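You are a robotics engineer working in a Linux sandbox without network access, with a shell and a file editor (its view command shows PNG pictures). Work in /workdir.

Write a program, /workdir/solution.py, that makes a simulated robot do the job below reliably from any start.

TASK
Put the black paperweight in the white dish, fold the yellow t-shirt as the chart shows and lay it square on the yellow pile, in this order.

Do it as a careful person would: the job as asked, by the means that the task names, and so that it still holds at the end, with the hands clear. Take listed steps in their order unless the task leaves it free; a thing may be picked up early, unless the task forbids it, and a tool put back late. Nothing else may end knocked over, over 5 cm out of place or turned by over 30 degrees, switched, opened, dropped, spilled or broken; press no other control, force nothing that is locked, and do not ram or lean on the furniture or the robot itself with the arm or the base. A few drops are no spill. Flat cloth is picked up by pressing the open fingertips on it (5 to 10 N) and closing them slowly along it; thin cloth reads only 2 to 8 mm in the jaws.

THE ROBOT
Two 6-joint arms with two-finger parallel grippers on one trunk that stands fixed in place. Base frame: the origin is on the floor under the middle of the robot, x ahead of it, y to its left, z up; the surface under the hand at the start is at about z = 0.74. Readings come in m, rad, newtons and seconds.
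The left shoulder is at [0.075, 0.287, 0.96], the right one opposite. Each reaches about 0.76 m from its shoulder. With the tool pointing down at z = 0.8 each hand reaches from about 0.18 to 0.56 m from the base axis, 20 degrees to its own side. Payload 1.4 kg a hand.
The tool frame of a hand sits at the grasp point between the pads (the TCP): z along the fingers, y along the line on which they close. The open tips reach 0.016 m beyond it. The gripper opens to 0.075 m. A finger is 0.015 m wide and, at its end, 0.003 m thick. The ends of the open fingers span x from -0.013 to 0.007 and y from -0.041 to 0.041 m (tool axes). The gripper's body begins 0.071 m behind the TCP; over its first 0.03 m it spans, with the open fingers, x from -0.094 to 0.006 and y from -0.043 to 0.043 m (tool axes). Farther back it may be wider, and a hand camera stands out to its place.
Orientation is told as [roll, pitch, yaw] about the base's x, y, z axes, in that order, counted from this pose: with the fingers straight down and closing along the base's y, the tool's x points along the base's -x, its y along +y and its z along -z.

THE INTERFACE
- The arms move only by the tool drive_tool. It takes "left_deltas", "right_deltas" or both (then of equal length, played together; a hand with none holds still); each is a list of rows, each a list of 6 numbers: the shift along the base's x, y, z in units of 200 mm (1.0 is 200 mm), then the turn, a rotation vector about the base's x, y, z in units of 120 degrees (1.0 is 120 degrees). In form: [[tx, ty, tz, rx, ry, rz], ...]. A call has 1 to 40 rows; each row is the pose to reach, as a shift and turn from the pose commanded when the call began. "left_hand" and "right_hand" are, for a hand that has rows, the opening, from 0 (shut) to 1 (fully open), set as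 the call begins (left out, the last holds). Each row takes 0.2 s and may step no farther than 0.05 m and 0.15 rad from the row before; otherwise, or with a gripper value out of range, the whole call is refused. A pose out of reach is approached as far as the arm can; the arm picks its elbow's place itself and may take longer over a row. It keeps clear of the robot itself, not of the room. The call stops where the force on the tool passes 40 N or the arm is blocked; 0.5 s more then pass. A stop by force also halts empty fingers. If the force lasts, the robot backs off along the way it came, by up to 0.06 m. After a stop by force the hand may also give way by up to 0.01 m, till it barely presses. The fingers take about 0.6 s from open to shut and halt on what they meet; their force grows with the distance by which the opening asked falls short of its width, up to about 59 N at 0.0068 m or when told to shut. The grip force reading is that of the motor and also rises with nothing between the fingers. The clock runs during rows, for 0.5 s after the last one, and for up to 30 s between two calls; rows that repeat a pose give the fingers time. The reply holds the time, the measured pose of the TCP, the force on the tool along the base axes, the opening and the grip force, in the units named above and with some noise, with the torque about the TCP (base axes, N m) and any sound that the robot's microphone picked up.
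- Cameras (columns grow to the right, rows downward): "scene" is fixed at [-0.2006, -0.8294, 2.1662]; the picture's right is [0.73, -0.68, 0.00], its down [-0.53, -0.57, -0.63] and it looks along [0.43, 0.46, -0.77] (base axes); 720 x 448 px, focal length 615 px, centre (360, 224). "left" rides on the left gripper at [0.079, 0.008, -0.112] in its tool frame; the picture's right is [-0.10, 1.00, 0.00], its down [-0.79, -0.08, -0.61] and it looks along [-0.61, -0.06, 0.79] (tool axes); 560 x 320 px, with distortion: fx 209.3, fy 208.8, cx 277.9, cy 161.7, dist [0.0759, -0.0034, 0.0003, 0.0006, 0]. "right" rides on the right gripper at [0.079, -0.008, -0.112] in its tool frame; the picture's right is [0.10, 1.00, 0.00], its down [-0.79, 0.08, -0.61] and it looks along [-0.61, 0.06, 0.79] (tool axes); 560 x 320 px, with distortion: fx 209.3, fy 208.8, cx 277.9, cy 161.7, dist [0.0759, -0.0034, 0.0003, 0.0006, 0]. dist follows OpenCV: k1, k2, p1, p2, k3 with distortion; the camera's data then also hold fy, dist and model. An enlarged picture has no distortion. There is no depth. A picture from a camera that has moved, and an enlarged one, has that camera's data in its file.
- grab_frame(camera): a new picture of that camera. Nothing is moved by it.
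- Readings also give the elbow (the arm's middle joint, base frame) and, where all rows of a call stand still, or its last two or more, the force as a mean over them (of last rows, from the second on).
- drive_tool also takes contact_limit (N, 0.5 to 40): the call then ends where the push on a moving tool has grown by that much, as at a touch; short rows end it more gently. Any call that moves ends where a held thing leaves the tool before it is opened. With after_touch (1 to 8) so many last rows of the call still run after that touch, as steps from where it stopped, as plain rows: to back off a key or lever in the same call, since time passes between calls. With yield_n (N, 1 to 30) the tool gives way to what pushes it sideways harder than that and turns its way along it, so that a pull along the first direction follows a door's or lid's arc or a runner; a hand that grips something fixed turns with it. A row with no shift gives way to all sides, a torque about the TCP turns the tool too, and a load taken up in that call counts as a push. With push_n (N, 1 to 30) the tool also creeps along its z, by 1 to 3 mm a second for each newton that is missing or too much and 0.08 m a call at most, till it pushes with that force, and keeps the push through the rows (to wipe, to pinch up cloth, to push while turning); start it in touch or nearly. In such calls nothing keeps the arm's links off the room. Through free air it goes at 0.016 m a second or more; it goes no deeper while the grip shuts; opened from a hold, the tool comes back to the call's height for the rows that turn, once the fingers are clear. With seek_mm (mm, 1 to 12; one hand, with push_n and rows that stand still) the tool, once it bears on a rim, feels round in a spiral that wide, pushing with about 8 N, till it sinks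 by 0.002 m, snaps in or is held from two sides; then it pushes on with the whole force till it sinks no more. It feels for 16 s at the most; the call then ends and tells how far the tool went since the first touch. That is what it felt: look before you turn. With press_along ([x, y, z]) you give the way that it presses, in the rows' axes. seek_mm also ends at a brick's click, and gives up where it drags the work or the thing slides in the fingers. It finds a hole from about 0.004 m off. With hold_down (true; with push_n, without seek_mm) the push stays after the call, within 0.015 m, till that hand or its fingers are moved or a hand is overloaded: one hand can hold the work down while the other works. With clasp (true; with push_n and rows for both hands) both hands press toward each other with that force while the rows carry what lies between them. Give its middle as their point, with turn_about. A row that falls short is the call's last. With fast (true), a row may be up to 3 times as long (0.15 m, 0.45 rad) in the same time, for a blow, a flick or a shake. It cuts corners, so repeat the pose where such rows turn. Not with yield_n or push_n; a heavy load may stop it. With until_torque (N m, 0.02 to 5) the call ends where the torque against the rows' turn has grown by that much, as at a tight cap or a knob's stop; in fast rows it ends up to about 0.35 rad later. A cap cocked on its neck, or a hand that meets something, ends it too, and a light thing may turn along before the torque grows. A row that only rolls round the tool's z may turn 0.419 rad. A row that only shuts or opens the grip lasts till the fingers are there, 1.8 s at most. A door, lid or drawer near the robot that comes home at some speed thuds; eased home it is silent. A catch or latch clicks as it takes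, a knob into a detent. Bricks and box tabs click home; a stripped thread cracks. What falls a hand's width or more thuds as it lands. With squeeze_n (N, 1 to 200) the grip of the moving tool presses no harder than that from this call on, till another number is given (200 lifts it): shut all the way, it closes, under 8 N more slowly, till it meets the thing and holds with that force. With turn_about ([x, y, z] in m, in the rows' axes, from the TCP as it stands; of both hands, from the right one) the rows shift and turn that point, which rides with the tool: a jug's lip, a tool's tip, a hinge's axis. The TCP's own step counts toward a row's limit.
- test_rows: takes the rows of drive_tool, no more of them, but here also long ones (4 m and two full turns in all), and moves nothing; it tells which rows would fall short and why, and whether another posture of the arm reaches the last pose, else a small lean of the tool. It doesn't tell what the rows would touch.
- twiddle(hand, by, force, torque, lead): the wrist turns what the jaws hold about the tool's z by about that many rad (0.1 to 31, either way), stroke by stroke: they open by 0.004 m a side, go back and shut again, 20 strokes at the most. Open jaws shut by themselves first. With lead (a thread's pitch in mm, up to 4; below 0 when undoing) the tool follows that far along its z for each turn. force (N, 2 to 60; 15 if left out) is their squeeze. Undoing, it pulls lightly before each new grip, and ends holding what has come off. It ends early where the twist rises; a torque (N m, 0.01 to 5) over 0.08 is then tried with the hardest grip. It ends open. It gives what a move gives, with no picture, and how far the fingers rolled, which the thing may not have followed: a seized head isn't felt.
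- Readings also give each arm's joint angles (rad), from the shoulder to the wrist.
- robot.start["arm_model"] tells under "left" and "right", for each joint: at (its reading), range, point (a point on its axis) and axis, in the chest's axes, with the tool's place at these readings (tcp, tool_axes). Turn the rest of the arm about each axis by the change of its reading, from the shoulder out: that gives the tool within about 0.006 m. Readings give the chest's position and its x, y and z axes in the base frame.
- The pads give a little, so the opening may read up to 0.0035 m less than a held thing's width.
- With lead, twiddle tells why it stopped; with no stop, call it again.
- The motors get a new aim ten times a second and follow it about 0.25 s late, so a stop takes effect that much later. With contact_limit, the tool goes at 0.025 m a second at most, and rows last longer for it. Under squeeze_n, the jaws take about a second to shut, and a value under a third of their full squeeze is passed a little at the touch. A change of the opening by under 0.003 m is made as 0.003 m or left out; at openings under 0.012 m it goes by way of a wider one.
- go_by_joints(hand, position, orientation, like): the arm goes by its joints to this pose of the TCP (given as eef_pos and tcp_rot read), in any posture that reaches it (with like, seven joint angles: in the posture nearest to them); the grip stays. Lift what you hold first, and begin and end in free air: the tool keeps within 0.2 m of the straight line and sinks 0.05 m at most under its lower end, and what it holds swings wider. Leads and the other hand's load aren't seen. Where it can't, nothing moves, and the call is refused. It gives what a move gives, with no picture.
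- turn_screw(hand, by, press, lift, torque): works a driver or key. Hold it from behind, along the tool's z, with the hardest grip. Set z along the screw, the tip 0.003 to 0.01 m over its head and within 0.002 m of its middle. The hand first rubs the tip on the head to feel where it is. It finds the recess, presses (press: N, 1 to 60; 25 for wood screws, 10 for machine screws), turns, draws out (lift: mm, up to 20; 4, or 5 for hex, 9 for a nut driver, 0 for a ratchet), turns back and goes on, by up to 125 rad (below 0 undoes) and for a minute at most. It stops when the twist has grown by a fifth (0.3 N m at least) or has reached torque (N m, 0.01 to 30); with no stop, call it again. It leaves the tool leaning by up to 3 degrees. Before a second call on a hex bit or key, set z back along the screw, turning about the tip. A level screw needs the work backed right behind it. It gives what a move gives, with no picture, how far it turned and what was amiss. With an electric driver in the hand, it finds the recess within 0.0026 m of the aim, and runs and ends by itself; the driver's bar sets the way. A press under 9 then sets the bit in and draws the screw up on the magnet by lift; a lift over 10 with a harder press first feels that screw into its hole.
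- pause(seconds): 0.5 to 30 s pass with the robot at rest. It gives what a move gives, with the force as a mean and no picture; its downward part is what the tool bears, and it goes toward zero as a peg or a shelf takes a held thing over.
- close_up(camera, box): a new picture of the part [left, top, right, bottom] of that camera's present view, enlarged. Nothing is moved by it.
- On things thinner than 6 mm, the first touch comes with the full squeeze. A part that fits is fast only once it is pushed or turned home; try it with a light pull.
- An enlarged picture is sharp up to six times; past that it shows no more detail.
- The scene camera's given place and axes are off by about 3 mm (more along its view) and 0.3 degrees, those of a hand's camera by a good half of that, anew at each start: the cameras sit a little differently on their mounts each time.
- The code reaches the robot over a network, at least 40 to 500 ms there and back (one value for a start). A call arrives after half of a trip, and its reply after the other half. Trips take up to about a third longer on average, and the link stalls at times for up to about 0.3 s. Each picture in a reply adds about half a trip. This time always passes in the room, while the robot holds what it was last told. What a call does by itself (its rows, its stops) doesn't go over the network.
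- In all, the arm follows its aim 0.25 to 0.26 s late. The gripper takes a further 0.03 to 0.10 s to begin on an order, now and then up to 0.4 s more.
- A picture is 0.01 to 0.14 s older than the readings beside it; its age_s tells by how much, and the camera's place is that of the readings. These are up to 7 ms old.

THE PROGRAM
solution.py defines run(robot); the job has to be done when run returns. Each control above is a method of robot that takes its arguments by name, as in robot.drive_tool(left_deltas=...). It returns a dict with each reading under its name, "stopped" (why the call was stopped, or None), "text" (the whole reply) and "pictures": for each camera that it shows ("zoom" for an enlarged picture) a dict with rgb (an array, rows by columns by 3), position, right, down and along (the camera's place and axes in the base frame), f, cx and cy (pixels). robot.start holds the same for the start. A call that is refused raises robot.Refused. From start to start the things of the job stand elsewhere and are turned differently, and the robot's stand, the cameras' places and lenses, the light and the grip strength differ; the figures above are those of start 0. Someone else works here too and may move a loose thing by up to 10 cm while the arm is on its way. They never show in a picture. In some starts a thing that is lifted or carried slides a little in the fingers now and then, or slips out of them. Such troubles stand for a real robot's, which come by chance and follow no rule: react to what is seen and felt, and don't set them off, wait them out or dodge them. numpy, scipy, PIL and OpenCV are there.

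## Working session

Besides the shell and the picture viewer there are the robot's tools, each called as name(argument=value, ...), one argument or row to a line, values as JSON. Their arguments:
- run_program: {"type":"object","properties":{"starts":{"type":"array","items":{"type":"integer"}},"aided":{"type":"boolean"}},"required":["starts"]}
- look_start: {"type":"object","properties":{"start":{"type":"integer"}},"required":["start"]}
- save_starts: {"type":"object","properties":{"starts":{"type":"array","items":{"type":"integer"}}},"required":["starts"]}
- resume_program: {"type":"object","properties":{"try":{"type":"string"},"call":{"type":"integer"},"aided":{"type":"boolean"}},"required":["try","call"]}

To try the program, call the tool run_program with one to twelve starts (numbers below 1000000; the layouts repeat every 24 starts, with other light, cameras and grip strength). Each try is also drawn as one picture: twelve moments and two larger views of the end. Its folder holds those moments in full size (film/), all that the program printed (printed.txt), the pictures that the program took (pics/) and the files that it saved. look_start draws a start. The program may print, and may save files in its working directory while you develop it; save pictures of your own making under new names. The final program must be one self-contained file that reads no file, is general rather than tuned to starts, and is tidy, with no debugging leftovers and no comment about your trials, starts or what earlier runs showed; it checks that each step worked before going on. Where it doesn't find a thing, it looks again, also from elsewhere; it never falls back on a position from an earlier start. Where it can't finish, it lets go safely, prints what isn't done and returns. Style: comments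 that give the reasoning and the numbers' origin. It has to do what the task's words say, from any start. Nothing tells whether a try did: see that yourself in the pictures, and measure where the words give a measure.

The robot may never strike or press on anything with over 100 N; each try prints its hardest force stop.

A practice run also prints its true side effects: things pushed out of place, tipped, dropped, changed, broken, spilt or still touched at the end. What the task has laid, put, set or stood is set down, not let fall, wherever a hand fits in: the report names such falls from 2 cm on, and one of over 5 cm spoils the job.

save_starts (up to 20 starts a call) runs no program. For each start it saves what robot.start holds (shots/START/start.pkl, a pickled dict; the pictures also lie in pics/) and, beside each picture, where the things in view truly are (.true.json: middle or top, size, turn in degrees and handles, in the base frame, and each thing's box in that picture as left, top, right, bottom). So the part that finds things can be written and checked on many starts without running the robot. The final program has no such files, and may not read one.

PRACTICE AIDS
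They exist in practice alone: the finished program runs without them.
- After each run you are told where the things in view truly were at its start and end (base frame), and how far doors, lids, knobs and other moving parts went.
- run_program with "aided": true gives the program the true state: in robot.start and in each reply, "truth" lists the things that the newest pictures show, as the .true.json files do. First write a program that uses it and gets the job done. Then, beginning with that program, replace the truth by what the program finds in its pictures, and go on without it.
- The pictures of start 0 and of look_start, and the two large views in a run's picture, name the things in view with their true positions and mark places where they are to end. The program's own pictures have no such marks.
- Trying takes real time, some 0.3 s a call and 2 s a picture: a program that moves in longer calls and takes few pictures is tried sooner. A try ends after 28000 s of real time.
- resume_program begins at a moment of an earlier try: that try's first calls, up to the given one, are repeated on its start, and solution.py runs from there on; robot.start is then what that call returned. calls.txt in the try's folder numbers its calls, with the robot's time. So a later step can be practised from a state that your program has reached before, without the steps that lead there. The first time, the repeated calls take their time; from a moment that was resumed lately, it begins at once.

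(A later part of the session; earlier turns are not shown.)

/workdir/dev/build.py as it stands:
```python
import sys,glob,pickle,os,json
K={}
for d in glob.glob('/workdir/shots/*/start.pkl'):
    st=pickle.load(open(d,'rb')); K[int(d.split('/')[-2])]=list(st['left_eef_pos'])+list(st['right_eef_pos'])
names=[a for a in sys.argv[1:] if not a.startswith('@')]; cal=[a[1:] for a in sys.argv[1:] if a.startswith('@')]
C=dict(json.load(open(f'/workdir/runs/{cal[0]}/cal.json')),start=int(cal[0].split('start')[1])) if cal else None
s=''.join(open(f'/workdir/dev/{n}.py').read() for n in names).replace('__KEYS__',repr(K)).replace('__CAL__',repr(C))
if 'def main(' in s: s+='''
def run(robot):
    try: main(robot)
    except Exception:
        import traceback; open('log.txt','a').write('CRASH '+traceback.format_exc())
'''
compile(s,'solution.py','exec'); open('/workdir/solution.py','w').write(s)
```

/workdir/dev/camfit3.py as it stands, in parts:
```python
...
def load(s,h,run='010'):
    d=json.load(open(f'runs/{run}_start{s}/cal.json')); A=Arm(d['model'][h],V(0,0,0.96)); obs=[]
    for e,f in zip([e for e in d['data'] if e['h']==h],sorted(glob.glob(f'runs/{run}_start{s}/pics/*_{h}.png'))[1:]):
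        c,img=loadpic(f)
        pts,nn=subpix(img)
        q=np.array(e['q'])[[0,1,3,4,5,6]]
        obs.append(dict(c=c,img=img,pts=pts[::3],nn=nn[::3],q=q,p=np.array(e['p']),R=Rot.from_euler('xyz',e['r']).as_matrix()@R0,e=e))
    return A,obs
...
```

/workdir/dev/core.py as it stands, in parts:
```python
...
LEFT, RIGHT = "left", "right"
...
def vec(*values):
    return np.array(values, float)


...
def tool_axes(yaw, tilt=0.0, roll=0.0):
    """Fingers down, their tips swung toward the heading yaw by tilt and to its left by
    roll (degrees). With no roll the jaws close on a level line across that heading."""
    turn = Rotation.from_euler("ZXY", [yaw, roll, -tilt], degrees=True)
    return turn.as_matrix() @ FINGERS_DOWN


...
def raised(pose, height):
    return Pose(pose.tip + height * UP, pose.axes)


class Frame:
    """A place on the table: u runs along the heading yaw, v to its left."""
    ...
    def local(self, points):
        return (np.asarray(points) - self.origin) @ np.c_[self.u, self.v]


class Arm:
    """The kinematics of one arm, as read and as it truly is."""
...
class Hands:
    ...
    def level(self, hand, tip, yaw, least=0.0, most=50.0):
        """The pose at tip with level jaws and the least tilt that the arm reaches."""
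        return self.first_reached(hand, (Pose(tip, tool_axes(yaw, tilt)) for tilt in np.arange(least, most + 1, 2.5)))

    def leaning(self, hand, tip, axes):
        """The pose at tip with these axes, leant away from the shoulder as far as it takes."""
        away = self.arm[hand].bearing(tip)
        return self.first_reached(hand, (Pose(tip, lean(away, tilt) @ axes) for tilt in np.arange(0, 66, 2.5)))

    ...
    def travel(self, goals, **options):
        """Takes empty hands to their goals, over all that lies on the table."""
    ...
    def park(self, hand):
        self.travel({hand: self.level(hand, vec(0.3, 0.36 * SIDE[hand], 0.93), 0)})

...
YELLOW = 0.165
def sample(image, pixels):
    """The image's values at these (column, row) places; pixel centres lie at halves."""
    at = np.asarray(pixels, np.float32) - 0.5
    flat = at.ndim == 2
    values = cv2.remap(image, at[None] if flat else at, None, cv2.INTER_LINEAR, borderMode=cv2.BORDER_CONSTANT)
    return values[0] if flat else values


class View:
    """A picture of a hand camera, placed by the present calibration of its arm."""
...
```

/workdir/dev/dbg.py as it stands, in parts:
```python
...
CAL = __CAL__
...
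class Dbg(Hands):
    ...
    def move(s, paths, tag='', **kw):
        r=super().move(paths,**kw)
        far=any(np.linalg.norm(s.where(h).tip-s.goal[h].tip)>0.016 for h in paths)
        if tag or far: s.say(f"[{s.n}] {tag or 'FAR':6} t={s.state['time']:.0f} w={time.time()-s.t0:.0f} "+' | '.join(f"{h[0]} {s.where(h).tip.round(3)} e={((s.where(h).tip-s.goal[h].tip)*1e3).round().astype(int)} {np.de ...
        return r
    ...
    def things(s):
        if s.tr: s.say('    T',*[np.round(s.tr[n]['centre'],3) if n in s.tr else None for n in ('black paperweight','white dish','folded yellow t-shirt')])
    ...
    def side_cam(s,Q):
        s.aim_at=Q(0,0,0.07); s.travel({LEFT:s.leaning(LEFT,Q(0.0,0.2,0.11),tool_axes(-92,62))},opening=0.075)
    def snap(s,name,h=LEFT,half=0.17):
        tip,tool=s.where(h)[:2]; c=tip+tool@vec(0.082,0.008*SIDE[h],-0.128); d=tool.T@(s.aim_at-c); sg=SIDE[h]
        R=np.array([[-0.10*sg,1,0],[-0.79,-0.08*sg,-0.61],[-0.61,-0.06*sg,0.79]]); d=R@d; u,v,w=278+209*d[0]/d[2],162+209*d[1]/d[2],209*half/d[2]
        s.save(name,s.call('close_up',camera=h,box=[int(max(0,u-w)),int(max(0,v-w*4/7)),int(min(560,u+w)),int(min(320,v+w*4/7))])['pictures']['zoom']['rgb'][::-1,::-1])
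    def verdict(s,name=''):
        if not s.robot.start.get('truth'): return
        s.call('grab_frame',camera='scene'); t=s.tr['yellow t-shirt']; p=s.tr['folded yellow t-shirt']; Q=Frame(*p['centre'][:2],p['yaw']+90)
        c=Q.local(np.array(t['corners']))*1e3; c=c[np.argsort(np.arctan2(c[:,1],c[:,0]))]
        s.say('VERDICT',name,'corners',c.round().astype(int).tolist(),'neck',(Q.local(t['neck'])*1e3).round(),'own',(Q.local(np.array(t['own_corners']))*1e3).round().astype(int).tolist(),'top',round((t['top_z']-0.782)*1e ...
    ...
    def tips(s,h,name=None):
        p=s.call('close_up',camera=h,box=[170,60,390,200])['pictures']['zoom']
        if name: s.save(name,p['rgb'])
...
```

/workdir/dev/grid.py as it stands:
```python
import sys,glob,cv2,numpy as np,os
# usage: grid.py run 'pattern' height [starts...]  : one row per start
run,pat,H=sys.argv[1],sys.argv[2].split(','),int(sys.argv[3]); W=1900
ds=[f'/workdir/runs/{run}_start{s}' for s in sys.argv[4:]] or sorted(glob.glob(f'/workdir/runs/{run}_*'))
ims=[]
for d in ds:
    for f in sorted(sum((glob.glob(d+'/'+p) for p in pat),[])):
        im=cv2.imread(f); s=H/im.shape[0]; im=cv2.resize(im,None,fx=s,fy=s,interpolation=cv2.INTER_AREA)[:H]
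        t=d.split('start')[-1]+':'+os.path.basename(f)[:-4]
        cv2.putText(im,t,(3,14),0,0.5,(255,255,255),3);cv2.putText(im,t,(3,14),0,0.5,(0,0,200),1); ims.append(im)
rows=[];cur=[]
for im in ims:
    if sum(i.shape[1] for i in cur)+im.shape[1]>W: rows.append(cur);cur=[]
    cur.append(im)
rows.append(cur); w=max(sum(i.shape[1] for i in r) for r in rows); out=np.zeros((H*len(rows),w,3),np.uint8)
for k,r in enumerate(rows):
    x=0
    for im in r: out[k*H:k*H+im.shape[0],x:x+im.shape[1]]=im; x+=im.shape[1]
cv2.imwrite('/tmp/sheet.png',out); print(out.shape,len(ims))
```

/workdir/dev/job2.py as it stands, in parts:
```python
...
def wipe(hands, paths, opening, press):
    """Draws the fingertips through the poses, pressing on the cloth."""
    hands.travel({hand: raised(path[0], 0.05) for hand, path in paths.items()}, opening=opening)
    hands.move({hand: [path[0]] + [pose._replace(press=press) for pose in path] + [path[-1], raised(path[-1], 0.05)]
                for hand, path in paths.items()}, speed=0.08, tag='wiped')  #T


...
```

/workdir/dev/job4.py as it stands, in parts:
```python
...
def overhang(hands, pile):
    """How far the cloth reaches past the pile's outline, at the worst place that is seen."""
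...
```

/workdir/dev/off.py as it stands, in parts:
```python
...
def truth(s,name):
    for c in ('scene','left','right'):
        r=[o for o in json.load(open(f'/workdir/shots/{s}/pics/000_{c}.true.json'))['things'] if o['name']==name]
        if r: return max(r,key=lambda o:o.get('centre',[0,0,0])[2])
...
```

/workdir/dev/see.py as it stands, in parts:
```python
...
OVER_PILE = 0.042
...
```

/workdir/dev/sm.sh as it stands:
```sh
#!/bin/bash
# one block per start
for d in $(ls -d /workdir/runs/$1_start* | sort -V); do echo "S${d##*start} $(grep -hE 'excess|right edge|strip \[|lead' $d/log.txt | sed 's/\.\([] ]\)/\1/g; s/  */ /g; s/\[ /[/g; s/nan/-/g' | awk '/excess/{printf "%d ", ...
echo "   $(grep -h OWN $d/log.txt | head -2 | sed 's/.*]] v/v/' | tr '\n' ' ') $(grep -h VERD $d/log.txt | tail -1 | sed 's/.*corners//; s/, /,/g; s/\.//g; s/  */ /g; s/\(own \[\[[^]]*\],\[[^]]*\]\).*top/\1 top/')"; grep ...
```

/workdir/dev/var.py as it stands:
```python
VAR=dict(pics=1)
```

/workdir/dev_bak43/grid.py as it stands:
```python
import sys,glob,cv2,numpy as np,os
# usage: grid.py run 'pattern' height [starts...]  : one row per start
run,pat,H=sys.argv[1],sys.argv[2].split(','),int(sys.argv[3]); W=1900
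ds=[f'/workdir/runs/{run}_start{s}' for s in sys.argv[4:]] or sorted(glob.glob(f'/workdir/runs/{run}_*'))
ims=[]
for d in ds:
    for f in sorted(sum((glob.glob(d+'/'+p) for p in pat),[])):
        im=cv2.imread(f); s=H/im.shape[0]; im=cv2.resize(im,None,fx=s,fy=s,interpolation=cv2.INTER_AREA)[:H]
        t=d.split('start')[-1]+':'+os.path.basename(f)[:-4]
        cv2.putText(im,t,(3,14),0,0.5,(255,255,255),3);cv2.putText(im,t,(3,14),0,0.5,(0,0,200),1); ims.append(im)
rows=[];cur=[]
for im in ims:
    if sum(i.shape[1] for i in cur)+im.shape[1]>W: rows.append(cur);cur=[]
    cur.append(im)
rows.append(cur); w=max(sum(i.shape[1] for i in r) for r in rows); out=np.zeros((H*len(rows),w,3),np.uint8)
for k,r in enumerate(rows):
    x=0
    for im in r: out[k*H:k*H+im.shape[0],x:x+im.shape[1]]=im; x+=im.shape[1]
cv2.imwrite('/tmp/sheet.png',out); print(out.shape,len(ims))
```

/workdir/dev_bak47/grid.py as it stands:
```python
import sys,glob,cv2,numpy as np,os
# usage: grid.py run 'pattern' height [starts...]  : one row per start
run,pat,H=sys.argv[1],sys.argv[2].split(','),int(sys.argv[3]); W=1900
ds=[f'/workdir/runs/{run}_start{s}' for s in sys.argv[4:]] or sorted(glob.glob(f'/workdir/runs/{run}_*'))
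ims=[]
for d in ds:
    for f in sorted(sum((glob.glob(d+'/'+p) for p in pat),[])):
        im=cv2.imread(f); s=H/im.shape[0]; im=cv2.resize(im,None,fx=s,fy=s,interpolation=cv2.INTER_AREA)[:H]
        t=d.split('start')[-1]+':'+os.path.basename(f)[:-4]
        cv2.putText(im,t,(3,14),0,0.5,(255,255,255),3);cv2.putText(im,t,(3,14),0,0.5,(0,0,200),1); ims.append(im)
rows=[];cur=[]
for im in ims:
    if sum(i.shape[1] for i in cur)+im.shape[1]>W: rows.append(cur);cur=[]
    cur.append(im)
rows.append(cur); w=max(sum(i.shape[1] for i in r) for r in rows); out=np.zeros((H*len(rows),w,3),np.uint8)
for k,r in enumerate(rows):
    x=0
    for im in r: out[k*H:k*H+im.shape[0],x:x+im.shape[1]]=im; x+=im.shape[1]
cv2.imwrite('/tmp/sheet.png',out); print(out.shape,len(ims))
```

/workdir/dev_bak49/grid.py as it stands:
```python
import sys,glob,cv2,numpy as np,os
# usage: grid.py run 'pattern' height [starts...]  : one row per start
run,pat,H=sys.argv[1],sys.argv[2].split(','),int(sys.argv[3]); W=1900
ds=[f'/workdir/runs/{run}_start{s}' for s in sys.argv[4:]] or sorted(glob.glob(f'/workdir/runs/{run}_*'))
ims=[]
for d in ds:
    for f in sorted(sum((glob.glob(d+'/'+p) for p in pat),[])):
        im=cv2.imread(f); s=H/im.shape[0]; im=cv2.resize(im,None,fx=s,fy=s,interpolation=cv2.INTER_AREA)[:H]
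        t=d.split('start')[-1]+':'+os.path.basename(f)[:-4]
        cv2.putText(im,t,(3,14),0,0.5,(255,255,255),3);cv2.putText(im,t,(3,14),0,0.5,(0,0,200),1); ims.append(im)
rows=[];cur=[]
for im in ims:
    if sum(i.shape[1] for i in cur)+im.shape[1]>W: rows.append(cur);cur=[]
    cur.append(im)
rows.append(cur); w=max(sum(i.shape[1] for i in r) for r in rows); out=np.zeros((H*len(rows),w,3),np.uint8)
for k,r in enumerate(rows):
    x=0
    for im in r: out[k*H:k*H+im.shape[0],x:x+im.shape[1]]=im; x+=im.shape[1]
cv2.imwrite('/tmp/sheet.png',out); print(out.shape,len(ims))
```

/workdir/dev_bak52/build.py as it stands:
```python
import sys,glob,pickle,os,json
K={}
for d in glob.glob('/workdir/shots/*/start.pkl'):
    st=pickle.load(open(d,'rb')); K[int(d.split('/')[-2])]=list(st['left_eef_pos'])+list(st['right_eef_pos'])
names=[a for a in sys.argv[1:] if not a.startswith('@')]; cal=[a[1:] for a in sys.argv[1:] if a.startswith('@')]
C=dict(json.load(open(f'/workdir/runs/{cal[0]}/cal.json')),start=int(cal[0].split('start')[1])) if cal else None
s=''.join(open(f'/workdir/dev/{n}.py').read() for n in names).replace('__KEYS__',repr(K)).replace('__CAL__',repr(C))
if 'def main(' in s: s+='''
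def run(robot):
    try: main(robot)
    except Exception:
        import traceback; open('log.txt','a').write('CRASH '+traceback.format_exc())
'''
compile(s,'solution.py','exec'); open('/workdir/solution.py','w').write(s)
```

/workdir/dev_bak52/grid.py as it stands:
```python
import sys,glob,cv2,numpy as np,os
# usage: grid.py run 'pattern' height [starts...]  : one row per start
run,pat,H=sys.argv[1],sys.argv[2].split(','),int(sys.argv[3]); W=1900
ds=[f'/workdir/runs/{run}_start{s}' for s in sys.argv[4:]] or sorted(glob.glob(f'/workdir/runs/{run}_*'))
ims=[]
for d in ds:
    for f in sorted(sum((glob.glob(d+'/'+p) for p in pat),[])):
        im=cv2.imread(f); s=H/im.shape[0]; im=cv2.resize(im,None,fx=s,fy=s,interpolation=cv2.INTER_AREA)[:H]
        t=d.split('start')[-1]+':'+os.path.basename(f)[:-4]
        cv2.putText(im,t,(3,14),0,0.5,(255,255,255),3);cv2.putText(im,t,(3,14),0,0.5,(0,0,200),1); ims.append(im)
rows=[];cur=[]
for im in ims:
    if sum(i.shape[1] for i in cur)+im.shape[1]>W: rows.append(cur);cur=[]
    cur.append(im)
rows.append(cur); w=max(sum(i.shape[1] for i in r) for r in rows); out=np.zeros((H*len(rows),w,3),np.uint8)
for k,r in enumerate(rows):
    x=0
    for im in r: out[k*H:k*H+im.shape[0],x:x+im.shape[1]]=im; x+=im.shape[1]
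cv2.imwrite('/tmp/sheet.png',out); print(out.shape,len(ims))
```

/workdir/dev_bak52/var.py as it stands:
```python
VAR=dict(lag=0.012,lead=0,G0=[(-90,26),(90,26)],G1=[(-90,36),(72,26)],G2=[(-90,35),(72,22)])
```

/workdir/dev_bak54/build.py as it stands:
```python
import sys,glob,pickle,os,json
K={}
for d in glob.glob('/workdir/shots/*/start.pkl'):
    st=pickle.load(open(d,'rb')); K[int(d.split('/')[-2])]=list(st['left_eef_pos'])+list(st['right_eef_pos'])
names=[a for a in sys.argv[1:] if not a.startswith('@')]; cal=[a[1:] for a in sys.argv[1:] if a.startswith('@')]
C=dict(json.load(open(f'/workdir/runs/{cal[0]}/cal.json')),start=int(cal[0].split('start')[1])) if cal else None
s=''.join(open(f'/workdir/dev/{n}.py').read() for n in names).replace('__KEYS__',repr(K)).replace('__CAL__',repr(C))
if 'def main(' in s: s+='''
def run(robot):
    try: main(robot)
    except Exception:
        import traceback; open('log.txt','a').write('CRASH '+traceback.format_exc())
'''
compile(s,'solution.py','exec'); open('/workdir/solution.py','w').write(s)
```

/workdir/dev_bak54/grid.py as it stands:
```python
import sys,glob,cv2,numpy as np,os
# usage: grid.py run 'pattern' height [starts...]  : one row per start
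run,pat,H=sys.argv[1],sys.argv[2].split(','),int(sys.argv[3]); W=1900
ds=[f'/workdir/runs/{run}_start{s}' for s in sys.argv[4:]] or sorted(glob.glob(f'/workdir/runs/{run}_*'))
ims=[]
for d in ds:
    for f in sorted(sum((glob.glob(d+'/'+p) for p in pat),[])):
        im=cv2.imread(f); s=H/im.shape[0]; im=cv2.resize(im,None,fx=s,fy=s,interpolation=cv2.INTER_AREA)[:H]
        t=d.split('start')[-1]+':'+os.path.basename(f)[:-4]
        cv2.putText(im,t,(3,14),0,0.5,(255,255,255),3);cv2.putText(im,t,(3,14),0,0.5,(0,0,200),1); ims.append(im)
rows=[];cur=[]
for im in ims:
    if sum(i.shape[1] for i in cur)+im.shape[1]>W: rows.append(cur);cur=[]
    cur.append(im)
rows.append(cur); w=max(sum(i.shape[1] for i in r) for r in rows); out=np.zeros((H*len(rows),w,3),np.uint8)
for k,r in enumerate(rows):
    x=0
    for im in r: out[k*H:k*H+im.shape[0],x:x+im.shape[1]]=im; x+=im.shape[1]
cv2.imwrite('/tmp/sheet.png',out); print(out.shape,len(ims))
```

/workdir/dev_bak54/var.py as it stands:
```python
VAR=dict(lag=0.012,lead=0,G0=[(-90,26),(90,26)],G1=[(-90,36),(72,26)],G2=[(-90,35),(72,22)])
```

```bash
cd /workdir && python3 - <<'E'
import cv2,glob,numpy as np
rows=[]
for d in '054_start79 054_start74 054_start75 053_start59'.split():
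    a=cv2.imread(sorted(glob.glob(f'runs/{d}/*_laid.png'))[0]); b=cv2.imread(sorted(glob.glob(f'runs/{d}/*_pile.png'))[-1])
    a=cv2.resize(a,(525,300)); rows.append(np.hstack([a,b]))
cv2.imwrite('/tmp/sheet.png',np.vstack([np.hstack(rows[:2]),np.hstack(rows[2:])]))
E
grep -h MARK runs/053_start59/log.txt | tail -2
```

```text
MARK spun call 123
MARK laid call 139
```

View /tmp/sheet.png

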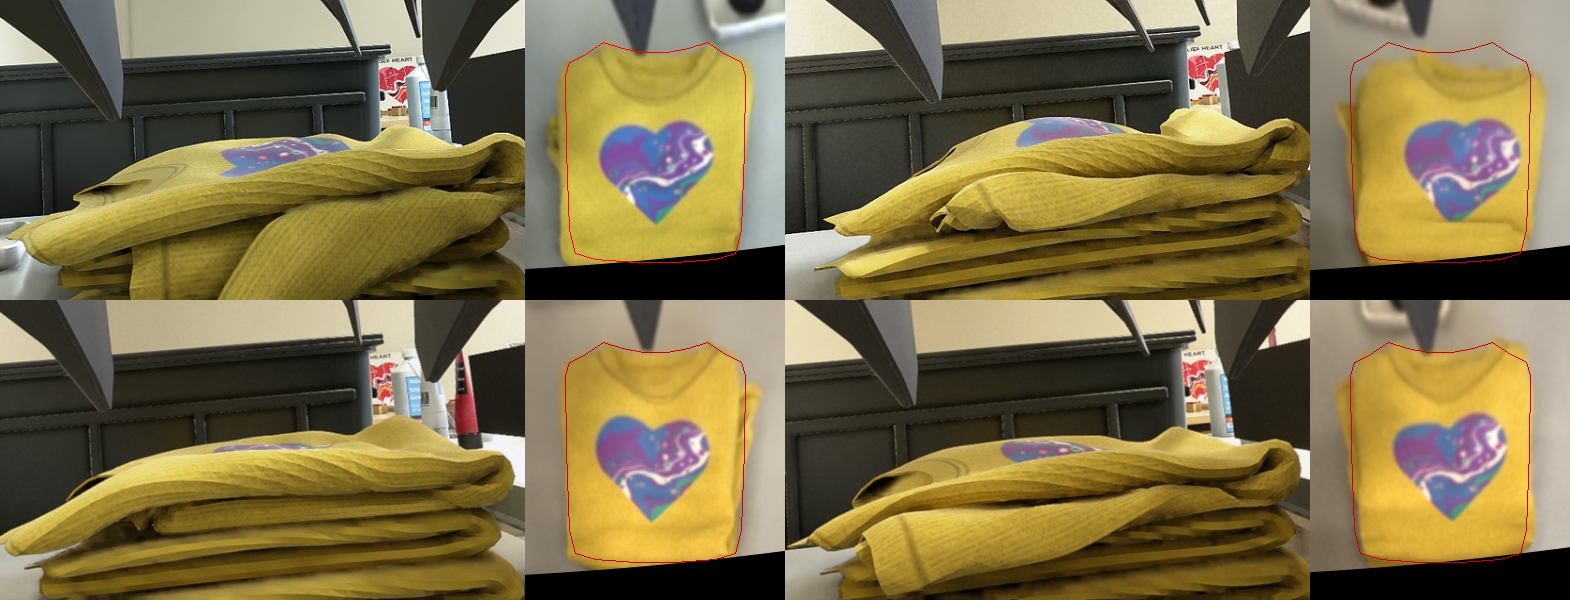

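```bash
cd /workdir && cat > dev/e33.py <<'E'

def show(b,Q,name):
    b.verdict(name); b.side_cam(Q); b.snap(name,half=0.15); b.park(LEFT); overhang(b,Q); b.park(RIGHT)
def main(robot):
    b=Dbg(robot); Q=Frame(*CAL['pile']); b.park(RIGHT)
    for V in VAR:
        side=V.get('side',1); h=LEFT if side>0 else RIGHT
        path=[b.level(h,Q(V['u'],side*v,z),Q.yaw-side*90,V['tilt'],65) for v,z in V['way']]
        b.travel({h:raised(path[0],0.05)},opening=V['op']); b.move({h:path[0]},speed=0.1)
        b.move({h:path[1:-1]},speed=0.05,rest=1,tag='in'); b.tips(h,'in')
        b.move({h:path[-1]},speed=0.05,tag='out'); show(b,Q,'laid')
E
echo "VAR=[dict(u=0.035,op=0.035,tilt=45,way=[(0.145,0.012),(0.108,0.014),(0.098,0.044),(0.072,0.048),(0.13,0.06)])]" > dev/var.py; python3 dev/build.py core see dbg job1 job2 job3 job4 var e33 @054_start79
```

```text
(no output)
```

resume_program(
  try="054_start79",
  call=129,
  aided=true,
)

```text
start 79: the program ran to its end; ended at 283 s after 17 calls; force stops 0; side effects: none; picture: runs/056_start79/film.png
truly, at the start (base frame, m): black paperweight middle [0.301, -0.292, 0.794], turned -91.0 degrees; tee dish top [0.532, -0.391, 0.744], turned -77.0 degrees; yellow t-shirt middle [0.406, 0.029, 0.742], its own corners (two of the hem, then the upper outer ends) [[0.179, -0.143, 0.742], [0.17, 0.189, 0.742], [0.514, 0.284, 0.743], [0.527, -0.22, 0.743]], the middle of its top edge [0.609, 0.034, 0.742], 100% lying open; folded yellow t-shirt middle [0.319, -0.296, 0.771], turned -90.0 degrees; folded yellow t-shirt middle [0.317, -0.293, 0.75], turned -93.0 degrees; white dish middle [0.532, -0.391, 0.748], turned -77.0 degrees; folding chart middle [0.744, -0.29, 0.873], turned -92.0 degrees
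truly, at the end (base frame, m): black paperweight middle [0.529, -0.393, 0.756], turned -103.0 degrees; tee dish top [0.532, -0.391, 0.744], turned -77.0 degrees; yellow t-shirt middle [0.306, -0.284, 0.792], its own corners (two of the hem, then the upper outer ends) [[0.372, -0.166, 0.752], [0.392, -0.358, 0.786], [0.353, -0.236, 0.787], [0.358, -0.326, 0.795]], the middle of its top edge [0.426, -0.291, 0.783], 31% lying open; folded yellow t-shirt middle [0.319, -0.296, 0.771], turned -90.0 degrees; folded yellow t-shirt middle [0.317, -0.293, 0.75], turned -93.0 degrees; cup divider middle [0.299, 0.48, 0.778], turned -90.0 degrees; cup divider middle [0.339, 0.48, 0.778], turned -90.0 degrees; cup divider middle [0.259, 0.48, 0.778], turned -90.0 degrees; divider block middle [0.3, 0.48, 0.75], turned -90.0 degrees; blank panel middle [0.46, 0.54, 0.818], turned -90.0 degrees; split cup middle [0.3, 0.595, 0.764], turned -98.0 degrees; panel rest middle [0.46, 0.54, 0.757], turned -90.0 degrees; white dish middle [0.532, -0.391, 0.748], turned -77.0 degrees
```

```bash
cd /workdir; cat runs/056_start79/log.txt | cut -c1-220; python3 dev/grid.py 056 '*_in.png,*_laid.png,*_pile.png' 330
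```

```text
[4] in     t=261 w=22 l [ 0.36  -0.224  0.794] e=[4 0 6] 1d F=[-3  4  1] o=34.7
[6] out    t=263 w=35 l [ 0.352 -0.163  0.793] e=[-4  3 -7] 1d F=[ 2 -4 -2] o=34.7
VERDICT laid corners [[-102, -76], [100, -86], [95, 107], [-111, 93]] neck [107.   5.] own [[53, 130], [73, -62], [34, 60], [39, -30]] top 33
    over [ 7.  7. 22.  9.  9.] [-4. -4. -1.  3.  5.] [-1.  2. nan  5. -1.  7.]
(330, 1448, 3) 3
```

View /tmp/sheet.png

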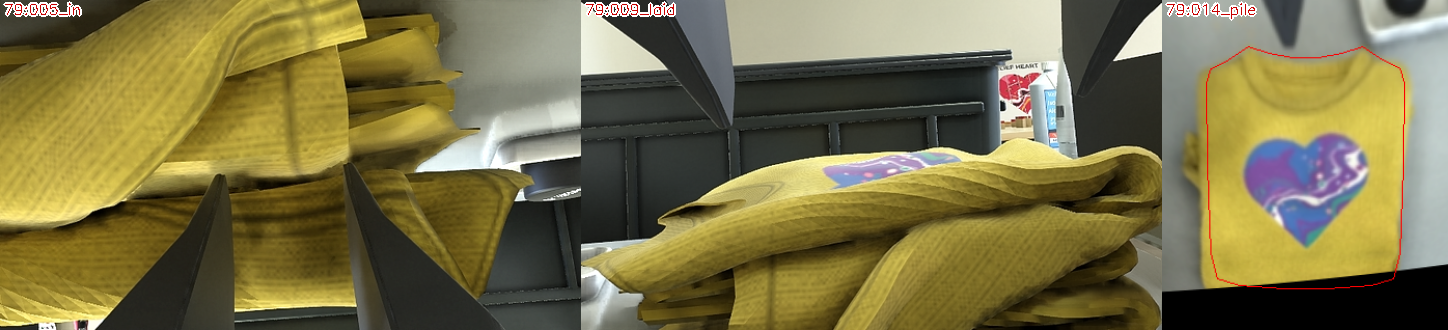

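```bash
cd /workdir && cat > dev/e33.py <<'E'

def show(b,Q,name):
    b.verdict(name); b.things(); b.side_cam(Q); b.snap(name,half=0.15); b.park(LEFT); overhang(b,Q)
def main(robot):
    b=Dbg(robot); Q=Frame(*CAL['pile']); b.park(LEFT)
    for V in VAR:
        path=[b.leaning(RIGHT,Q(u,v,V['z']),tool_axes(Q.yaw+V['yaw'])) for u,v in V['way']]
        wipe(b,{RIGHT:path},V['op'],V['press']); b.park(RIGHT); show(b,Q,'laid')
E
echo "VAR=[dict(op=0.075,yaw=70,z=0.058,press=2,way=[(0.01,-0.03),(0.015,-0.005)])]" > dev/var.py; python3 dev/build.py core see dbg job1 job2 job3 job4 var e33 @054_start74
```

```text
(no output)
```

resume_program(
  try="054_start74",
  call=140,
  aided=true,
)

```text
start 74: the program ran to its end; ended at 317 s after 14 calls; force stops 0; side effects: none; picture: runs/057_start74/film.png
truly, at the start (base frame, m): black paperweight middle [0.296, -0.272, 0.794], turned -87.0 degrees; tee dish top [0.536, -0.19, 0.744], turned -103.0 degrees; yellow t-shirt middle [0.41, 0.156, 0.742], its own corners (two of the hem, then the upper outer ends) [[0.175, -0.005, 0.742], [0.183, 0.328, 0.742], [0.531, 0.405, 0.743], [0.519, -0.099, 0.743]], the middle of its top edge [0.613, 0.151, 0.742], 100% lying open; folded yellow t-shirt middle [0.314, -0.274, 0.771], turned -86.0 degrees; folded yellow t-shirt middle [0.315, -0.269, 0.75], turned -89.0 degrees; white dish middle [0.536, -0.19, 0.748], turned -103.0 degrees; folding chart middle [0.718, -0.233, 0.873], turned -87.0 degrees
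truly, at the end (base frame, m): black paperweight middle [0.53, -0.19, 0.756], turned -81.0 degrees; tee dish top [0.536, -0.19, 0.744], turned -103.0 degrees; yellow t-shirt middle [0.297, -0.277, 0.796], its own corners (two of the hem, then the upper outer ends) [[0.364, -0.186, 0.788], [0.365, -0.338, 0.783], [0.339, -0.222, 0.79], [0.351, -0.282, 0.791]], the middle of its top edge [0.419, -0.281, 0.783], 29% lying open; folded yellow t-shirt middle [0.313, -0.274, 0.771], turned -86.0 degrees; folded yellow t-shirt middle [0.314, -0.268, 0.75], turned -88.0 degrees; white dish middle [0.536, -0.19, 0.748], turned -103.0 degrees
```

```bash
cd /workdir; cat runs/057_start74/log.txt | cut -c1-220; python3 dev/grid.py 057 '*_laid.png,*_pile.png,*_pile2.png' 330
```

```text
[3] wiped  t=292 w=22 r [ 0.33  -0.285  0.849] e=[4 0 1] 1d F=[ 0 -1 -2] o=74.9
VERDICT laid corners [[-107, -89], [104, -86], [99, 84], [-117, 68]] neck [105. -14.] own [[57, 84], [47, -67], [30, 50], [37, -11]] top 37
    T [ 0.53  -0.19   0.756] [ 0.536 -0.19   0.748] [ 0.313 -0.274  0.771]
    over [-4.  1.  6. 18. -3.] [1. 3. 4. 4. 1.] [ 1.  5. nan  1. -2.  3.]
(330, 1153, 3) 3
```

View /tmp/sheet.png

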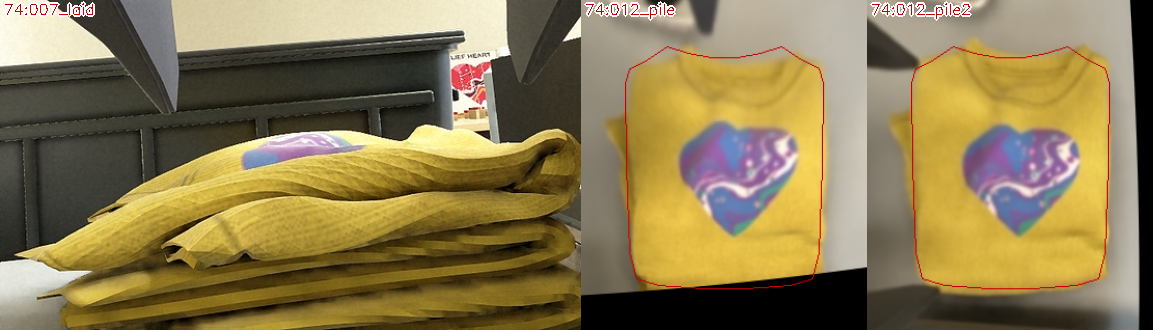

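```bash
cd /workdir && cat > dev/e33.py <<'E'

def show(b,Q,name):
    b.verdict(name); b.things(); b.side_cam(Q); b.snap(name,half=0.15); b.park(LEFT); overhang(b,Q); b.park(RIGHT)
def main(robot):
    b=Dbg(robot); Q=Frame(*CAL['pile'])
    for V in VAR:
        if 'press' in V:
            b.park(LEFT); path=[b.leaning(RIGHT,Q(u,v,V['z']),tool_axes(Q.yaw+V['yaw'])) for u,v in V['way']]
            wipe(b,{RIGHT:path},V['op'],V['press']); b.park(RIGHT)
        else:
            side=V.get('side',1); h=LEFT if side>0 else RIGHT; b.park(RIGHT if side>0 else LEFT)
            path=[b.level(h,Q(V['u'],side*v,z),Q.yaw-side*90,V['tilt'],65) for v,z in V['way']]
            b.travel({h:raised(path[0],0.05)},opening=V['op']); b.move({h:path[0]},speed=0.1)
            b.move({h:path[1:-1]},speed=0.05,rest=1,tag='in'); b.tips(h,'in')
            b.move({h:path[-1]},speed=0.05,tag='out')
        if V.get('show',1): show(b,Q,'laid')
E
echo "VAR=[dict(op=0.075,yaw=70,z=0.058,press=2,way=[(0.01,-0.03),(0.015,-0.005)],show=0),dict(u=0.035,op=0.02,tilt=35,way=[(0.135,0.04),(0.105,0.043),(0.075,0.047),(0.13,0.055)])]" > dev/var.py; python3 dev/build.py core see dbg job1 job2 job3 job4 var e33 @054_start74
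```

```text
(no output)
```

resume_program(
  try="054_start74",
  call=140,
  aided=true,
)

```text
start 74: the program ran to its end; ended at 333 s after 21 calls; force stops 0; side effects: none; picture: runs/058_start74/film.png
truly, at the start (base frame, m): black paperweight middle [0.296, -0.272, 0.794], turned -87.0 degrees; tee dish top [0.536, -0.19, 0.744], turned -103.0 degrees; yellow t-shirt middle [0.41, 0.156, 0.742], its own corners (two of the hem, then the upper outer ends) [[0.175, -0.005, 0.742], [0.183, 0.328, 0.742], [0.531, 0.405, 0.743], [0.519, -0.099, 0.743]], the middle of its top edge [0.613, 0.151, 0.742], 100% lying open; folded yellow t-shirt middle [0.314, -0.274, 0.771], turned -86.0 degrees; folded yellow t-shirt middle [0.315, -0.269, 0.75], turned -89.0 degrees; white dish middle [0.536, -0.19, 0.748], turned -103.0 degrees; folding chart middle [0.718, -0.233, 0.873], turned -87.0 degrees
truly, at the end (base frame, m): black paperweight middle [0.53, -0.19, 0.756], turned -81.0 degrees; tee dish top [0.536, -0.19, 0.744], turned -103.0 degrees; yellow t-shirt middle [0.295, -0.29, 0.796], its own corners (two of the hem, then the upper outer ends) [[0.366, -0.207, 0.788], [0.361, -0.356, 0.783], [0.343, -0.239, 0.795], [0.35, -0.297, 0.791]], the middle of its top edge [0.419, -0.303, 0.783], 28% lying open; folded yellow t-shirt middle [0.313, -0.285, 0.771], turned -89.0 degrees; folded yellow t-shirt middle [0.311, -0.28, 0.75], turned -91.0 degrees; white dish middle [0.536, -0.19, 0.748], turned -103.0 degrees; tote lid middle [0.445, -0.725, 0.886], turned 180.0 degrees; folding chart middle [0.718, -0.233, 0.873], turned -87.0 degrees
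```

```bash
cd /workdir; cat runs/058_start74/log.txt | cut -c1-220; python3 dev/grid.py 058 '*_in.png,*_laid.png,*_pile.png,*_pile2.png' 300
```

```text
[3] wiped  t=292 w=26 r [ 0.331 -0.284  0.85 ] e=[5 0 2] 1d F=[ 0 -1 -2] o=74.9
[8] in     t=307 w=60 l [ 0.344 -0.201  0.79 ] e=[4 2 3] 1d F=[-2  4  2] o=20.9
[10] out    t=309 w=82 l [ 0.334 -0.146  0.789] e=[-2  3 -6] 1d F=[ 2 -4 -1] o=20.9
VERDICT laid corners [[-111, -89], [102, -91], [95, 81], [-115, 69]] neck [106. -20.] own [[54, 77], [47, -72], [31, 45], [37, -13]] top 37
    T [ 0.53  -0.19   0.756] [ 0.536 -0.19   0.748] [ 0.313 -0.285  0.771]
    over [-11. -11.  -7. -13. -22.] [10. 13. 18. 20. 19.] [ 4. nan nan -4.  3. -3.]
(300, 1576, 3) 4
```

View /tmp/sheet.png

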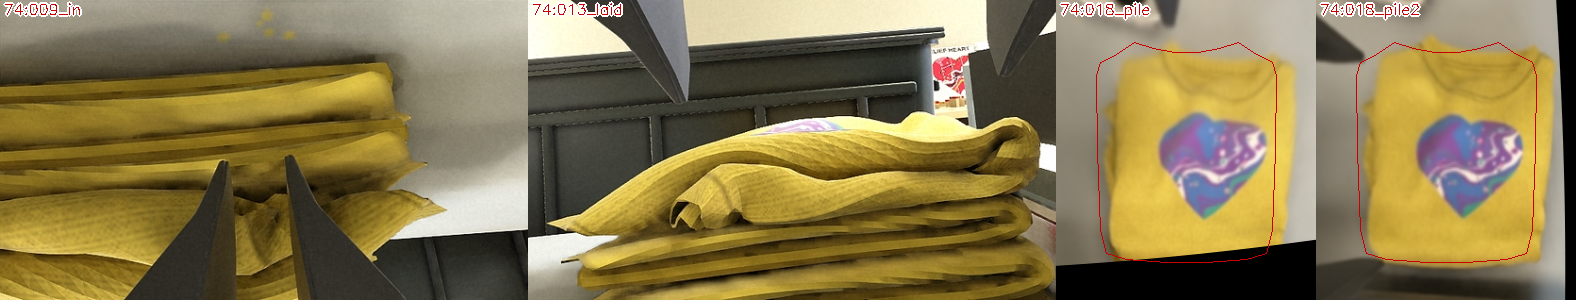

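```bash
cd /workdir && cat dev/off.py | head -42; grep -n "lead" dev_bak52/dbg.py dev_bak52/job4.py | cut -c1-250 | head; grep -o "FOLD_LEAD *=.*" runs/053_start48/solution.py; grep -o "'lead'[^,]*," runs/053_start48/solution.py | head -3; grep -o "lead=[^)]*)" runs/053_start48/solution.py | head -3; dev/sm.sh 053 | cut -c1-110 | sed 's/\[\[.*//' | paste - -
```

```text
import sys,json,glob,pickle,time
sys.path.insert(0,'/workdir/dev')
from core import *
np.set_printoptions(precision=4, suppress=True, linewidth=170)
def truth(s,name):
    for c in ('scene','left','right'):
        r=[o for o in json.load(open(f'/workdir/shots/{s}/pics/000_{c}.true.json'))['things'] if o['name']==name]
        if r: return max(r,key=lambda o:o.get('centre',[0,0,0])[2])
def true_shirt(T):
    c=np.array(T['own_corners']); o=(c[0]+c[1])/2; return Frame(o[0],o[1],bearing((c[2]+c[3])/2-o))
def loadpic(f):
    c={k:(np.array(v) if isinstance(v,list) else v) for k,v in json.load(open(f[:-4]+'.json')).items()}; c['rgb']=cv2.imread(f)[...,::-1].copy(); return c
def views010(s):
    d=json.load(open(f'/workdir/runs/010_start{s}/cal.json')); V={}
    for h in SIDE:
        A=Arm(h,d['model'][h],vec(0,0,0.96)); V[h]=[]
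        for e,f in zip([e for e in d['data'] if e['h']==h],sorted(glob.glob(f'/workdir/runs/010_start{s}/pics/*_{h}.png'))[1:]):
            V[h].append(View(loadpic(f),A,np.array(e['q'])[A.joints],np.array(e['p']),Rotation.from_euler('xyz',e['r']).as_matrix()@FINGERS_DOWN))
    return V
def run_arms(d):
    c=json.load(open(f'{d}/cal.json')); A={h:Arm(h,c['model'][h],vec(0,0,0.96)) for h in SIDE}; return A,c
def view_from(d,f,h=None):
    """rebuild a View of a saved picture of run d"""
    h=h or f[:-4].split('_')[-1]; s=int(d.split('start')[-1]); A,c=run_arms(d); arm=A[h]
    p0=loadpic(f'{d}/pics/000_{h}.png'); pic=loadpic(f)
    tcp0,tool0,_=arm.read_pose(arm.zero); R=lambda p:np.c_[p['right'],p['down'],p['along']]
    tool=Rotation.from_matrix(R(pic)@(tool0.T@R(p0)).T).as_matrix(); tcp=pic['position']-tool@tool0.T@(p0['position']-tcp0)
    q,m=arm.solve(Pose(tcp+tool@TIP,tool),arm.mid); arm.error=np.array(c['error'][h])
    return View(pic,arm,q,tcp,tool),Frame(*c['S'])
def show_edges(w,F,shape=None,u=(-0.05,0.5),v=(-0.32,0.32),z=0.003,heights=SHIRT_HEIGHTS,extra=()):
    U,W=np.meshgrid(np.arange(u[1],u[0],-0.001),np.arange(v[1],v[0],-0.001),indexing='ij')
    im=np.clip(sample(w.rgb,w.pixels(F.origin+U[...,None]*F.u+W[...,None]*F.v+z*UP)),0,255).astype(np.uint8)[...,::-1].copy()
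    px=lambda L:np.c_[(v[1]-L[:,1])*1e3,(u[1]-L[:,0])*1e3].round().astype(np.int32)
    if shape is not None: cv2.polylines(im,[px(shape.corners)],True,(0,0,255),1)
    for G in extra: cv2.polylines(im,[px(F.local(np.array([G(*c) for c in shape.corners])))],True,(0,160,0),1)
    p,n,_=w.outline(*heights)
    for a,b_ in zip(px(F.local(p)),px(F.local(p+0.006*n))): cv2.line(im,tuple(map(int,a)),tuple(map(int,b_)),(255,0,0),1)
    return im

def load_view(f):
    d=pickle.load(open(f,'rb')); A=Arm(d['h'],d['model'],vec(0,0,0.96)); A.error=d['error'].copy(); w=View(d['pic'],A,d['q'],d['tcp'],d['tool']); w.truth=d['truth']; w.read=d['tcp'],d['tool']; return w
dev_bak52/dbg.py:91:P=dict(**{'in':0.088},hroll=8,froll=18,least=0.005,hemw=0.086,thr=0.006,line=0.094,line2=0.003,end2=0.002,inset=0.014,taut=0.005,out=0.102,usual=0.012,most=0.036,hop=0.022,lead=0.004,toe=10,along=0.04,land=0.018,end=0.002,hh=0.19,
dev_bak52/job4.py:82:    cloth's length free, so it leads. To reach farther both lean about the fold itself:
dev_bak52/job4.py:84:    tips = side_by_side(frame, u, height, spread, P['lead'], pull)
'lead',
'lead'],
lead=0.004,toe=10,along=0.04,land=0.018,end=0.002,hh=0.19,hend=0.39,top=0.056,tc=0.012,ft=0.02,fs=0.07,lay=[(0.13,0.195)
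lead=0.0)
S48 9 11 2 | [97 92 86] | 13 3 | L[86 81 60] W[182 178 164] ld 2 nk 4	   v 96 -82 v 100 -76   
S49 27 7 7 -1 | [91 88 88] | 11 3 | L[84 86 89] W[177 176 177] ld 0 nk 6	   v 91 -86 v 92 -83   
S50 33 8 9 8 5 | [98 93 97] | 11 11 0 | L[85 86 75] W[184 179 180] ld 2 nk 8	   v 86 -84 v 91 -79   
S51 12 9 0 | [96 91 82] | 19 11 2 | L[85 80 74] W[183 177 171] ld -3 nk 1	   v 91 -82 v 95 -74   
S52 3 | [93 88 94] | 6 -3 | L[82 84 90] W[175 174 182] ld -1 nk 3	   v 96 -77 v 98 -82   
S53 30 22 16 8 -2 | [98 92 86] | 7 8 1 | L[93 82 69] W[187 181 179] ld 2 nk 7	   v 89 -93 v 101 -87   
S54 15 11 10 0 | [99 94 89] | 13 8 7 3 | L[89 83 73] W[188 177 175] ld -2 nk 4	   v 88 -88 v 86 -80   
S55 2 | [92 86 99] | -2 | L[84 85 91] W[- 173 185] ld 0 nk 6	   v 90 -88 v 101 -82   
S56 11 10 -1 | [96 93 90] | 25 -1 | L[82 84 72] W[178 178 172] ld -1 nk 6	   v 93 -84 v 96 -76   
S57 12 7 -2 | [87 84 79] | 12 7 0 | L[85 86 82] W[172 168 164] ld -2 nk 0	   v 78 -82 v 85 -78   
S58 16 13 0 | [87 83 89] | 20 0 | L[84 83 85] W[172 169 174] ld 0 nk 5	   v 76 -90 v 79 -98   
S59 27 25 12 7 -2 | [98 96 89] | 11 6 0 | L[86 87 89] W[185 180 174] ld -1 nk 6	   v 93 -90 v 100 -77   
```

```bash
cd /workdir && cat > /tmp/prt.py <<'E'
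import sys,glob,re,json,pickle
exec(''.join(l for n in ('core','see') for l in open(f'/workdir/dev/{n}.py') if not l.rstrip().endswith('#D')))
def load_view(f):
    d=pickle.load(open(f,'rb')); A=Arm(d['h'],d['model'],vec(0,0,0.96)); A.error=d['error'].copy(); w=View(d['pic'],A,d['q'],d['tcp'],d['tool']); w.truth=d['truth']; return w
def find_print(view, pile, z):
    u, v = np.meshgrid(np.arange(-0.085, 0.07, 0.002), np.arange(-0.08, 0.081, 0.002), indexing="ij")
    pixels = view.pixels(pile(u[..., None], v[..., None], z))
    plain = sample(view.yellow, pixels) > YELLOW
    other = cv2.morphologyEx(np.uint8(~plain), cv2.MORPH_OPEN, np.ones((3, 3)))
    count, labels, stats, centres = cv2.connectedComponentsWithStats(other)
    out=[]
    for i in range(1,count):
        m=labels==i; out.append((int(m.sum()*4/100),round(u[m].mean()*1e3),round(v[m].mean()*1e3),bool(m[0].any() or m[-1].any() or m[:,0].any() or m[:,-1].any())))
    return sorted(out)[::-1][:2],other
ims=[];R=[]
for r in sys.argv[1:]:
  for d in sorted(glob.glob(f'/workdir/runs/{r}_start*'),key=lambda d:int(d.split('start')[1])):
    L=open(d+'/log.txt').read(); c=json.load(open(d+'/cal.json')); Q=Frame(*c['pile']); n=int(re.findall(r'MARK spun call (\d+)',L)[-1])
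    fs=sorted(glob.glob(d+'/*_right.pkl')); f0=[f for f in fs if int(f.split('/')[-1][:3])<=n][-1]
    a,ma=find_print(load_view(f0),Q,OVER_PILE); b,mb=find_print(load_view(fs[-2]),Q,OVER_PILE+0.028); e,me=find_print(load_view(fs[-1]),Q,OVER_PILE+0.028)
    m=re.findall(r'VERDICT laid corners (\[\[.*?\]\]) neck \[([^\]]*)\]',L)[-1]; K=np.array(eval(m[0])); nk=np.array(m[1].split(),float)
    t=load_view(f0).truth['folded yellow t-shirt']
    print(d.split('start')[1],a,b,e,'| neck',nk,'collar end',K[1:3].mean(0),'fold',K[[0,3]].mean(0),'Qerr',(Q.local(t['centre'])*1e3).round(),round(t['yaw']+90-Q.yaw,1))
E
python3 /tmp/prt.py 053 054 | sed 's/False/F/g; s/True/T/g; s/, /,/g; s/  */ /g'
```

```text
48 [(80,-26,1,F)] [(84,-21,-6,F),(0,62,79,T)] [(81,-16,-4,F)] | neck [102. -13.] collar end [96.5 -7.5] fold [-108. 2.] Qerr [1. 6.] 0.1
49 [(80,-24,1,F)] [(85,-15,-13,F),(0,65,78,T)] [(83,-15,-10,F)] | neck [ 99. -19.] collar end [97.5 -4.5] fold [-111. 1.] Qerr [-1. -0.] -1.1
50 [(83,-25,1,F)] [(87,-11,-13,F),(0,66,79,T)] [(84,-11,-11,F)] | neck [103. -21.] collar end [100. -11.] fold [-106.5 0. ] Qerr [1. 4.] -0.7
51 [(77,-26,1,F)] [(83,-16,-2,F)] [(78,-15,-4,F),(0,68,79,T)] | neck [100. -8.] collar end [95.5 -4. ] fold [-108.5 3. ] Qerr [6. 6.] -1.0
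52 [(76,-25,1,F)] [(84,-6,0,F),(1,-70,-79,T)] [(80,-7,-1,F)] | neck [110. -7.] collar end [101.5 -1.5] fold [-105.5 -0.5] Qerr [1. 7.] -1.3
53 [(79,-26,1,F)] [(83,-15,-16,F),(0,67,74,T)] [(80,-13,-16,F),(0,-68,79,T)] | neck [103. -18.] collar end [ 97.5 -13. ] fold [-104. 0.] Qerr [ 3. -1.] -0.3
54 [(77,-25,1,F)] [(79,-20,-12,F),(0,66,79,T)] [(77,-17,-12,F),(2,-41,79,T)] | neck [101. -15.] collar end [ 98. -10.] fold [-110.5 3.5] Qerr [2. 3.] -1.0
55 [(78,-25,1,F)] [(81,-14,-9,F),(0,66,79,T)] [(80,-13,-6,F)] | neck [104. -18.] collar end [ 96.5 -16.5] fold [-106.5 4.5] Qerr [ 3. -1.] -0.2
56 [(77,-26,1,F)] [(85,-17,-11,F),(0,66,76,T)] [(81,-16,-11,F)] | neck [101. -21.] collar end [ 98. -15.] fold [-108.5 3.5] Qerr [3. 6.] -0.2
57 [(77,-25,1,F)] [(84,-10,-2,F),(0,-55,-79,T)] [(80,-10,-1,F),(0,-83,79,T)] | neck [106. -8.] collar end [101. 2.5] fold [-101.5 2. ] Qerr [3. 3.] -0.2
58 [(82,-26,1,F)] [(86,-6,-4,F),(2,14,79,T)] [(83,-6,-2,F),(3,29,79,T)] | neck [107. -18.] collar end [106.5 -12. ] fold [-97. 7.] Qerr [-1. -4.] 0.2
59 [(76,-24,1,F)] [(77,-14,-11,F)] [(77,-11,-7,F)] | neck [109. -3.] collar end [87.5 17.5] fold [-103.5 -2.5] Qerr [ 3. -2.] -0.6
72 [(77,-25,1,F)] [(75,-21,-8,F)] [(76,-18,-8,F)] | neck [102. -13.] collar end [96. -4.] fold [-107.5 1. ] Qerr [1. 5.] 0.0
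73 [(79,-24,1,F)] [(89,-12,-1,F)] [(86,-12,4,F)] | neck [100. 5.] collar end [94. 6.5] fold [-108.5 6. ] Qerr [-2. 2.] -0.8
74 [(76,-24,1,F)] [(83,-18,-21,F),(0,66,77,T)] [(79,-17,-21,F)] | neck [ 93. -35.] collar end [ 91. -19.5] fold [-114.5 -8.5] Qerr [4. 6.] -0.2
75 [(75,-25,1,F)] [(77,-15,3,F)] [(77,-12,2,F)] | neck [109. -1.] collar end [99.5 7.5] fold [-108.5 8. ] Qerr [3. 5.] -1.0
76 [(77,-25,1,F)] [(85,-1,-6,F)] [(81,-4,-6,F)] | neck [114. -9.] collar end [106. -3.] fold [-94. -0.5] Qerr [-5. 5.] -1.1
77 [(79,-26,1,F)] [(79,-11,0,F)] [(78,-9,1,F)] | neck [111. 0.] collar end [102.5 -1. ] fold [-106. 5.] Qerr [ 6. -1.] 0.4
78 [(77,-25,1,F)] [(84,-4,-2,F)] [(81,-4,0,F)] | neck [111. -7.] collar end [105. -2.] fold [-106. 1.5] Qerr [0. 3.] -0.9
79 [(81,-26,1,F)] [(78,-18,-1,F)] [(78,-13,2,F)] | neck [109. 3.] collar end [98.5 8.5] fold [-106. 9.] Qerr [-2. 0.] -0.0
80 [(80,-26,1,F)] [(84,-10,6,F),(4,-37,-79,T)] [(80,-10,6,F)] | neck [109. 6.] collar end [103. 6.5] fold [-100.5 3.5] Qerr [-0. 5.] -0.2
81 [(76,-25,2,F)] [(81,0,-3,F)] [(79,0,0,F)] | neck [117. 7.] collar end [111. 11.] fold [-95. 0.] Qerr [-0. 3.] -0.2
82 [(78,-25,1,F)] [(83,-5,0,F)] [(80,-9,3,F)] | neck [104. -2.] collar end [103.5 3.5] fold [-99.5 4.5] Qerr [ 0. -4.] 0.4
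83 [(76,-24,1,F)] [(79,-13,-11,F),(0,67,78,T)] [(78,-12,-8,F)] | neck [104. -9.] collar end [102. -8.5] fold [-106.5 -1. ] Qerr [ 2. -2.] -0.7
```

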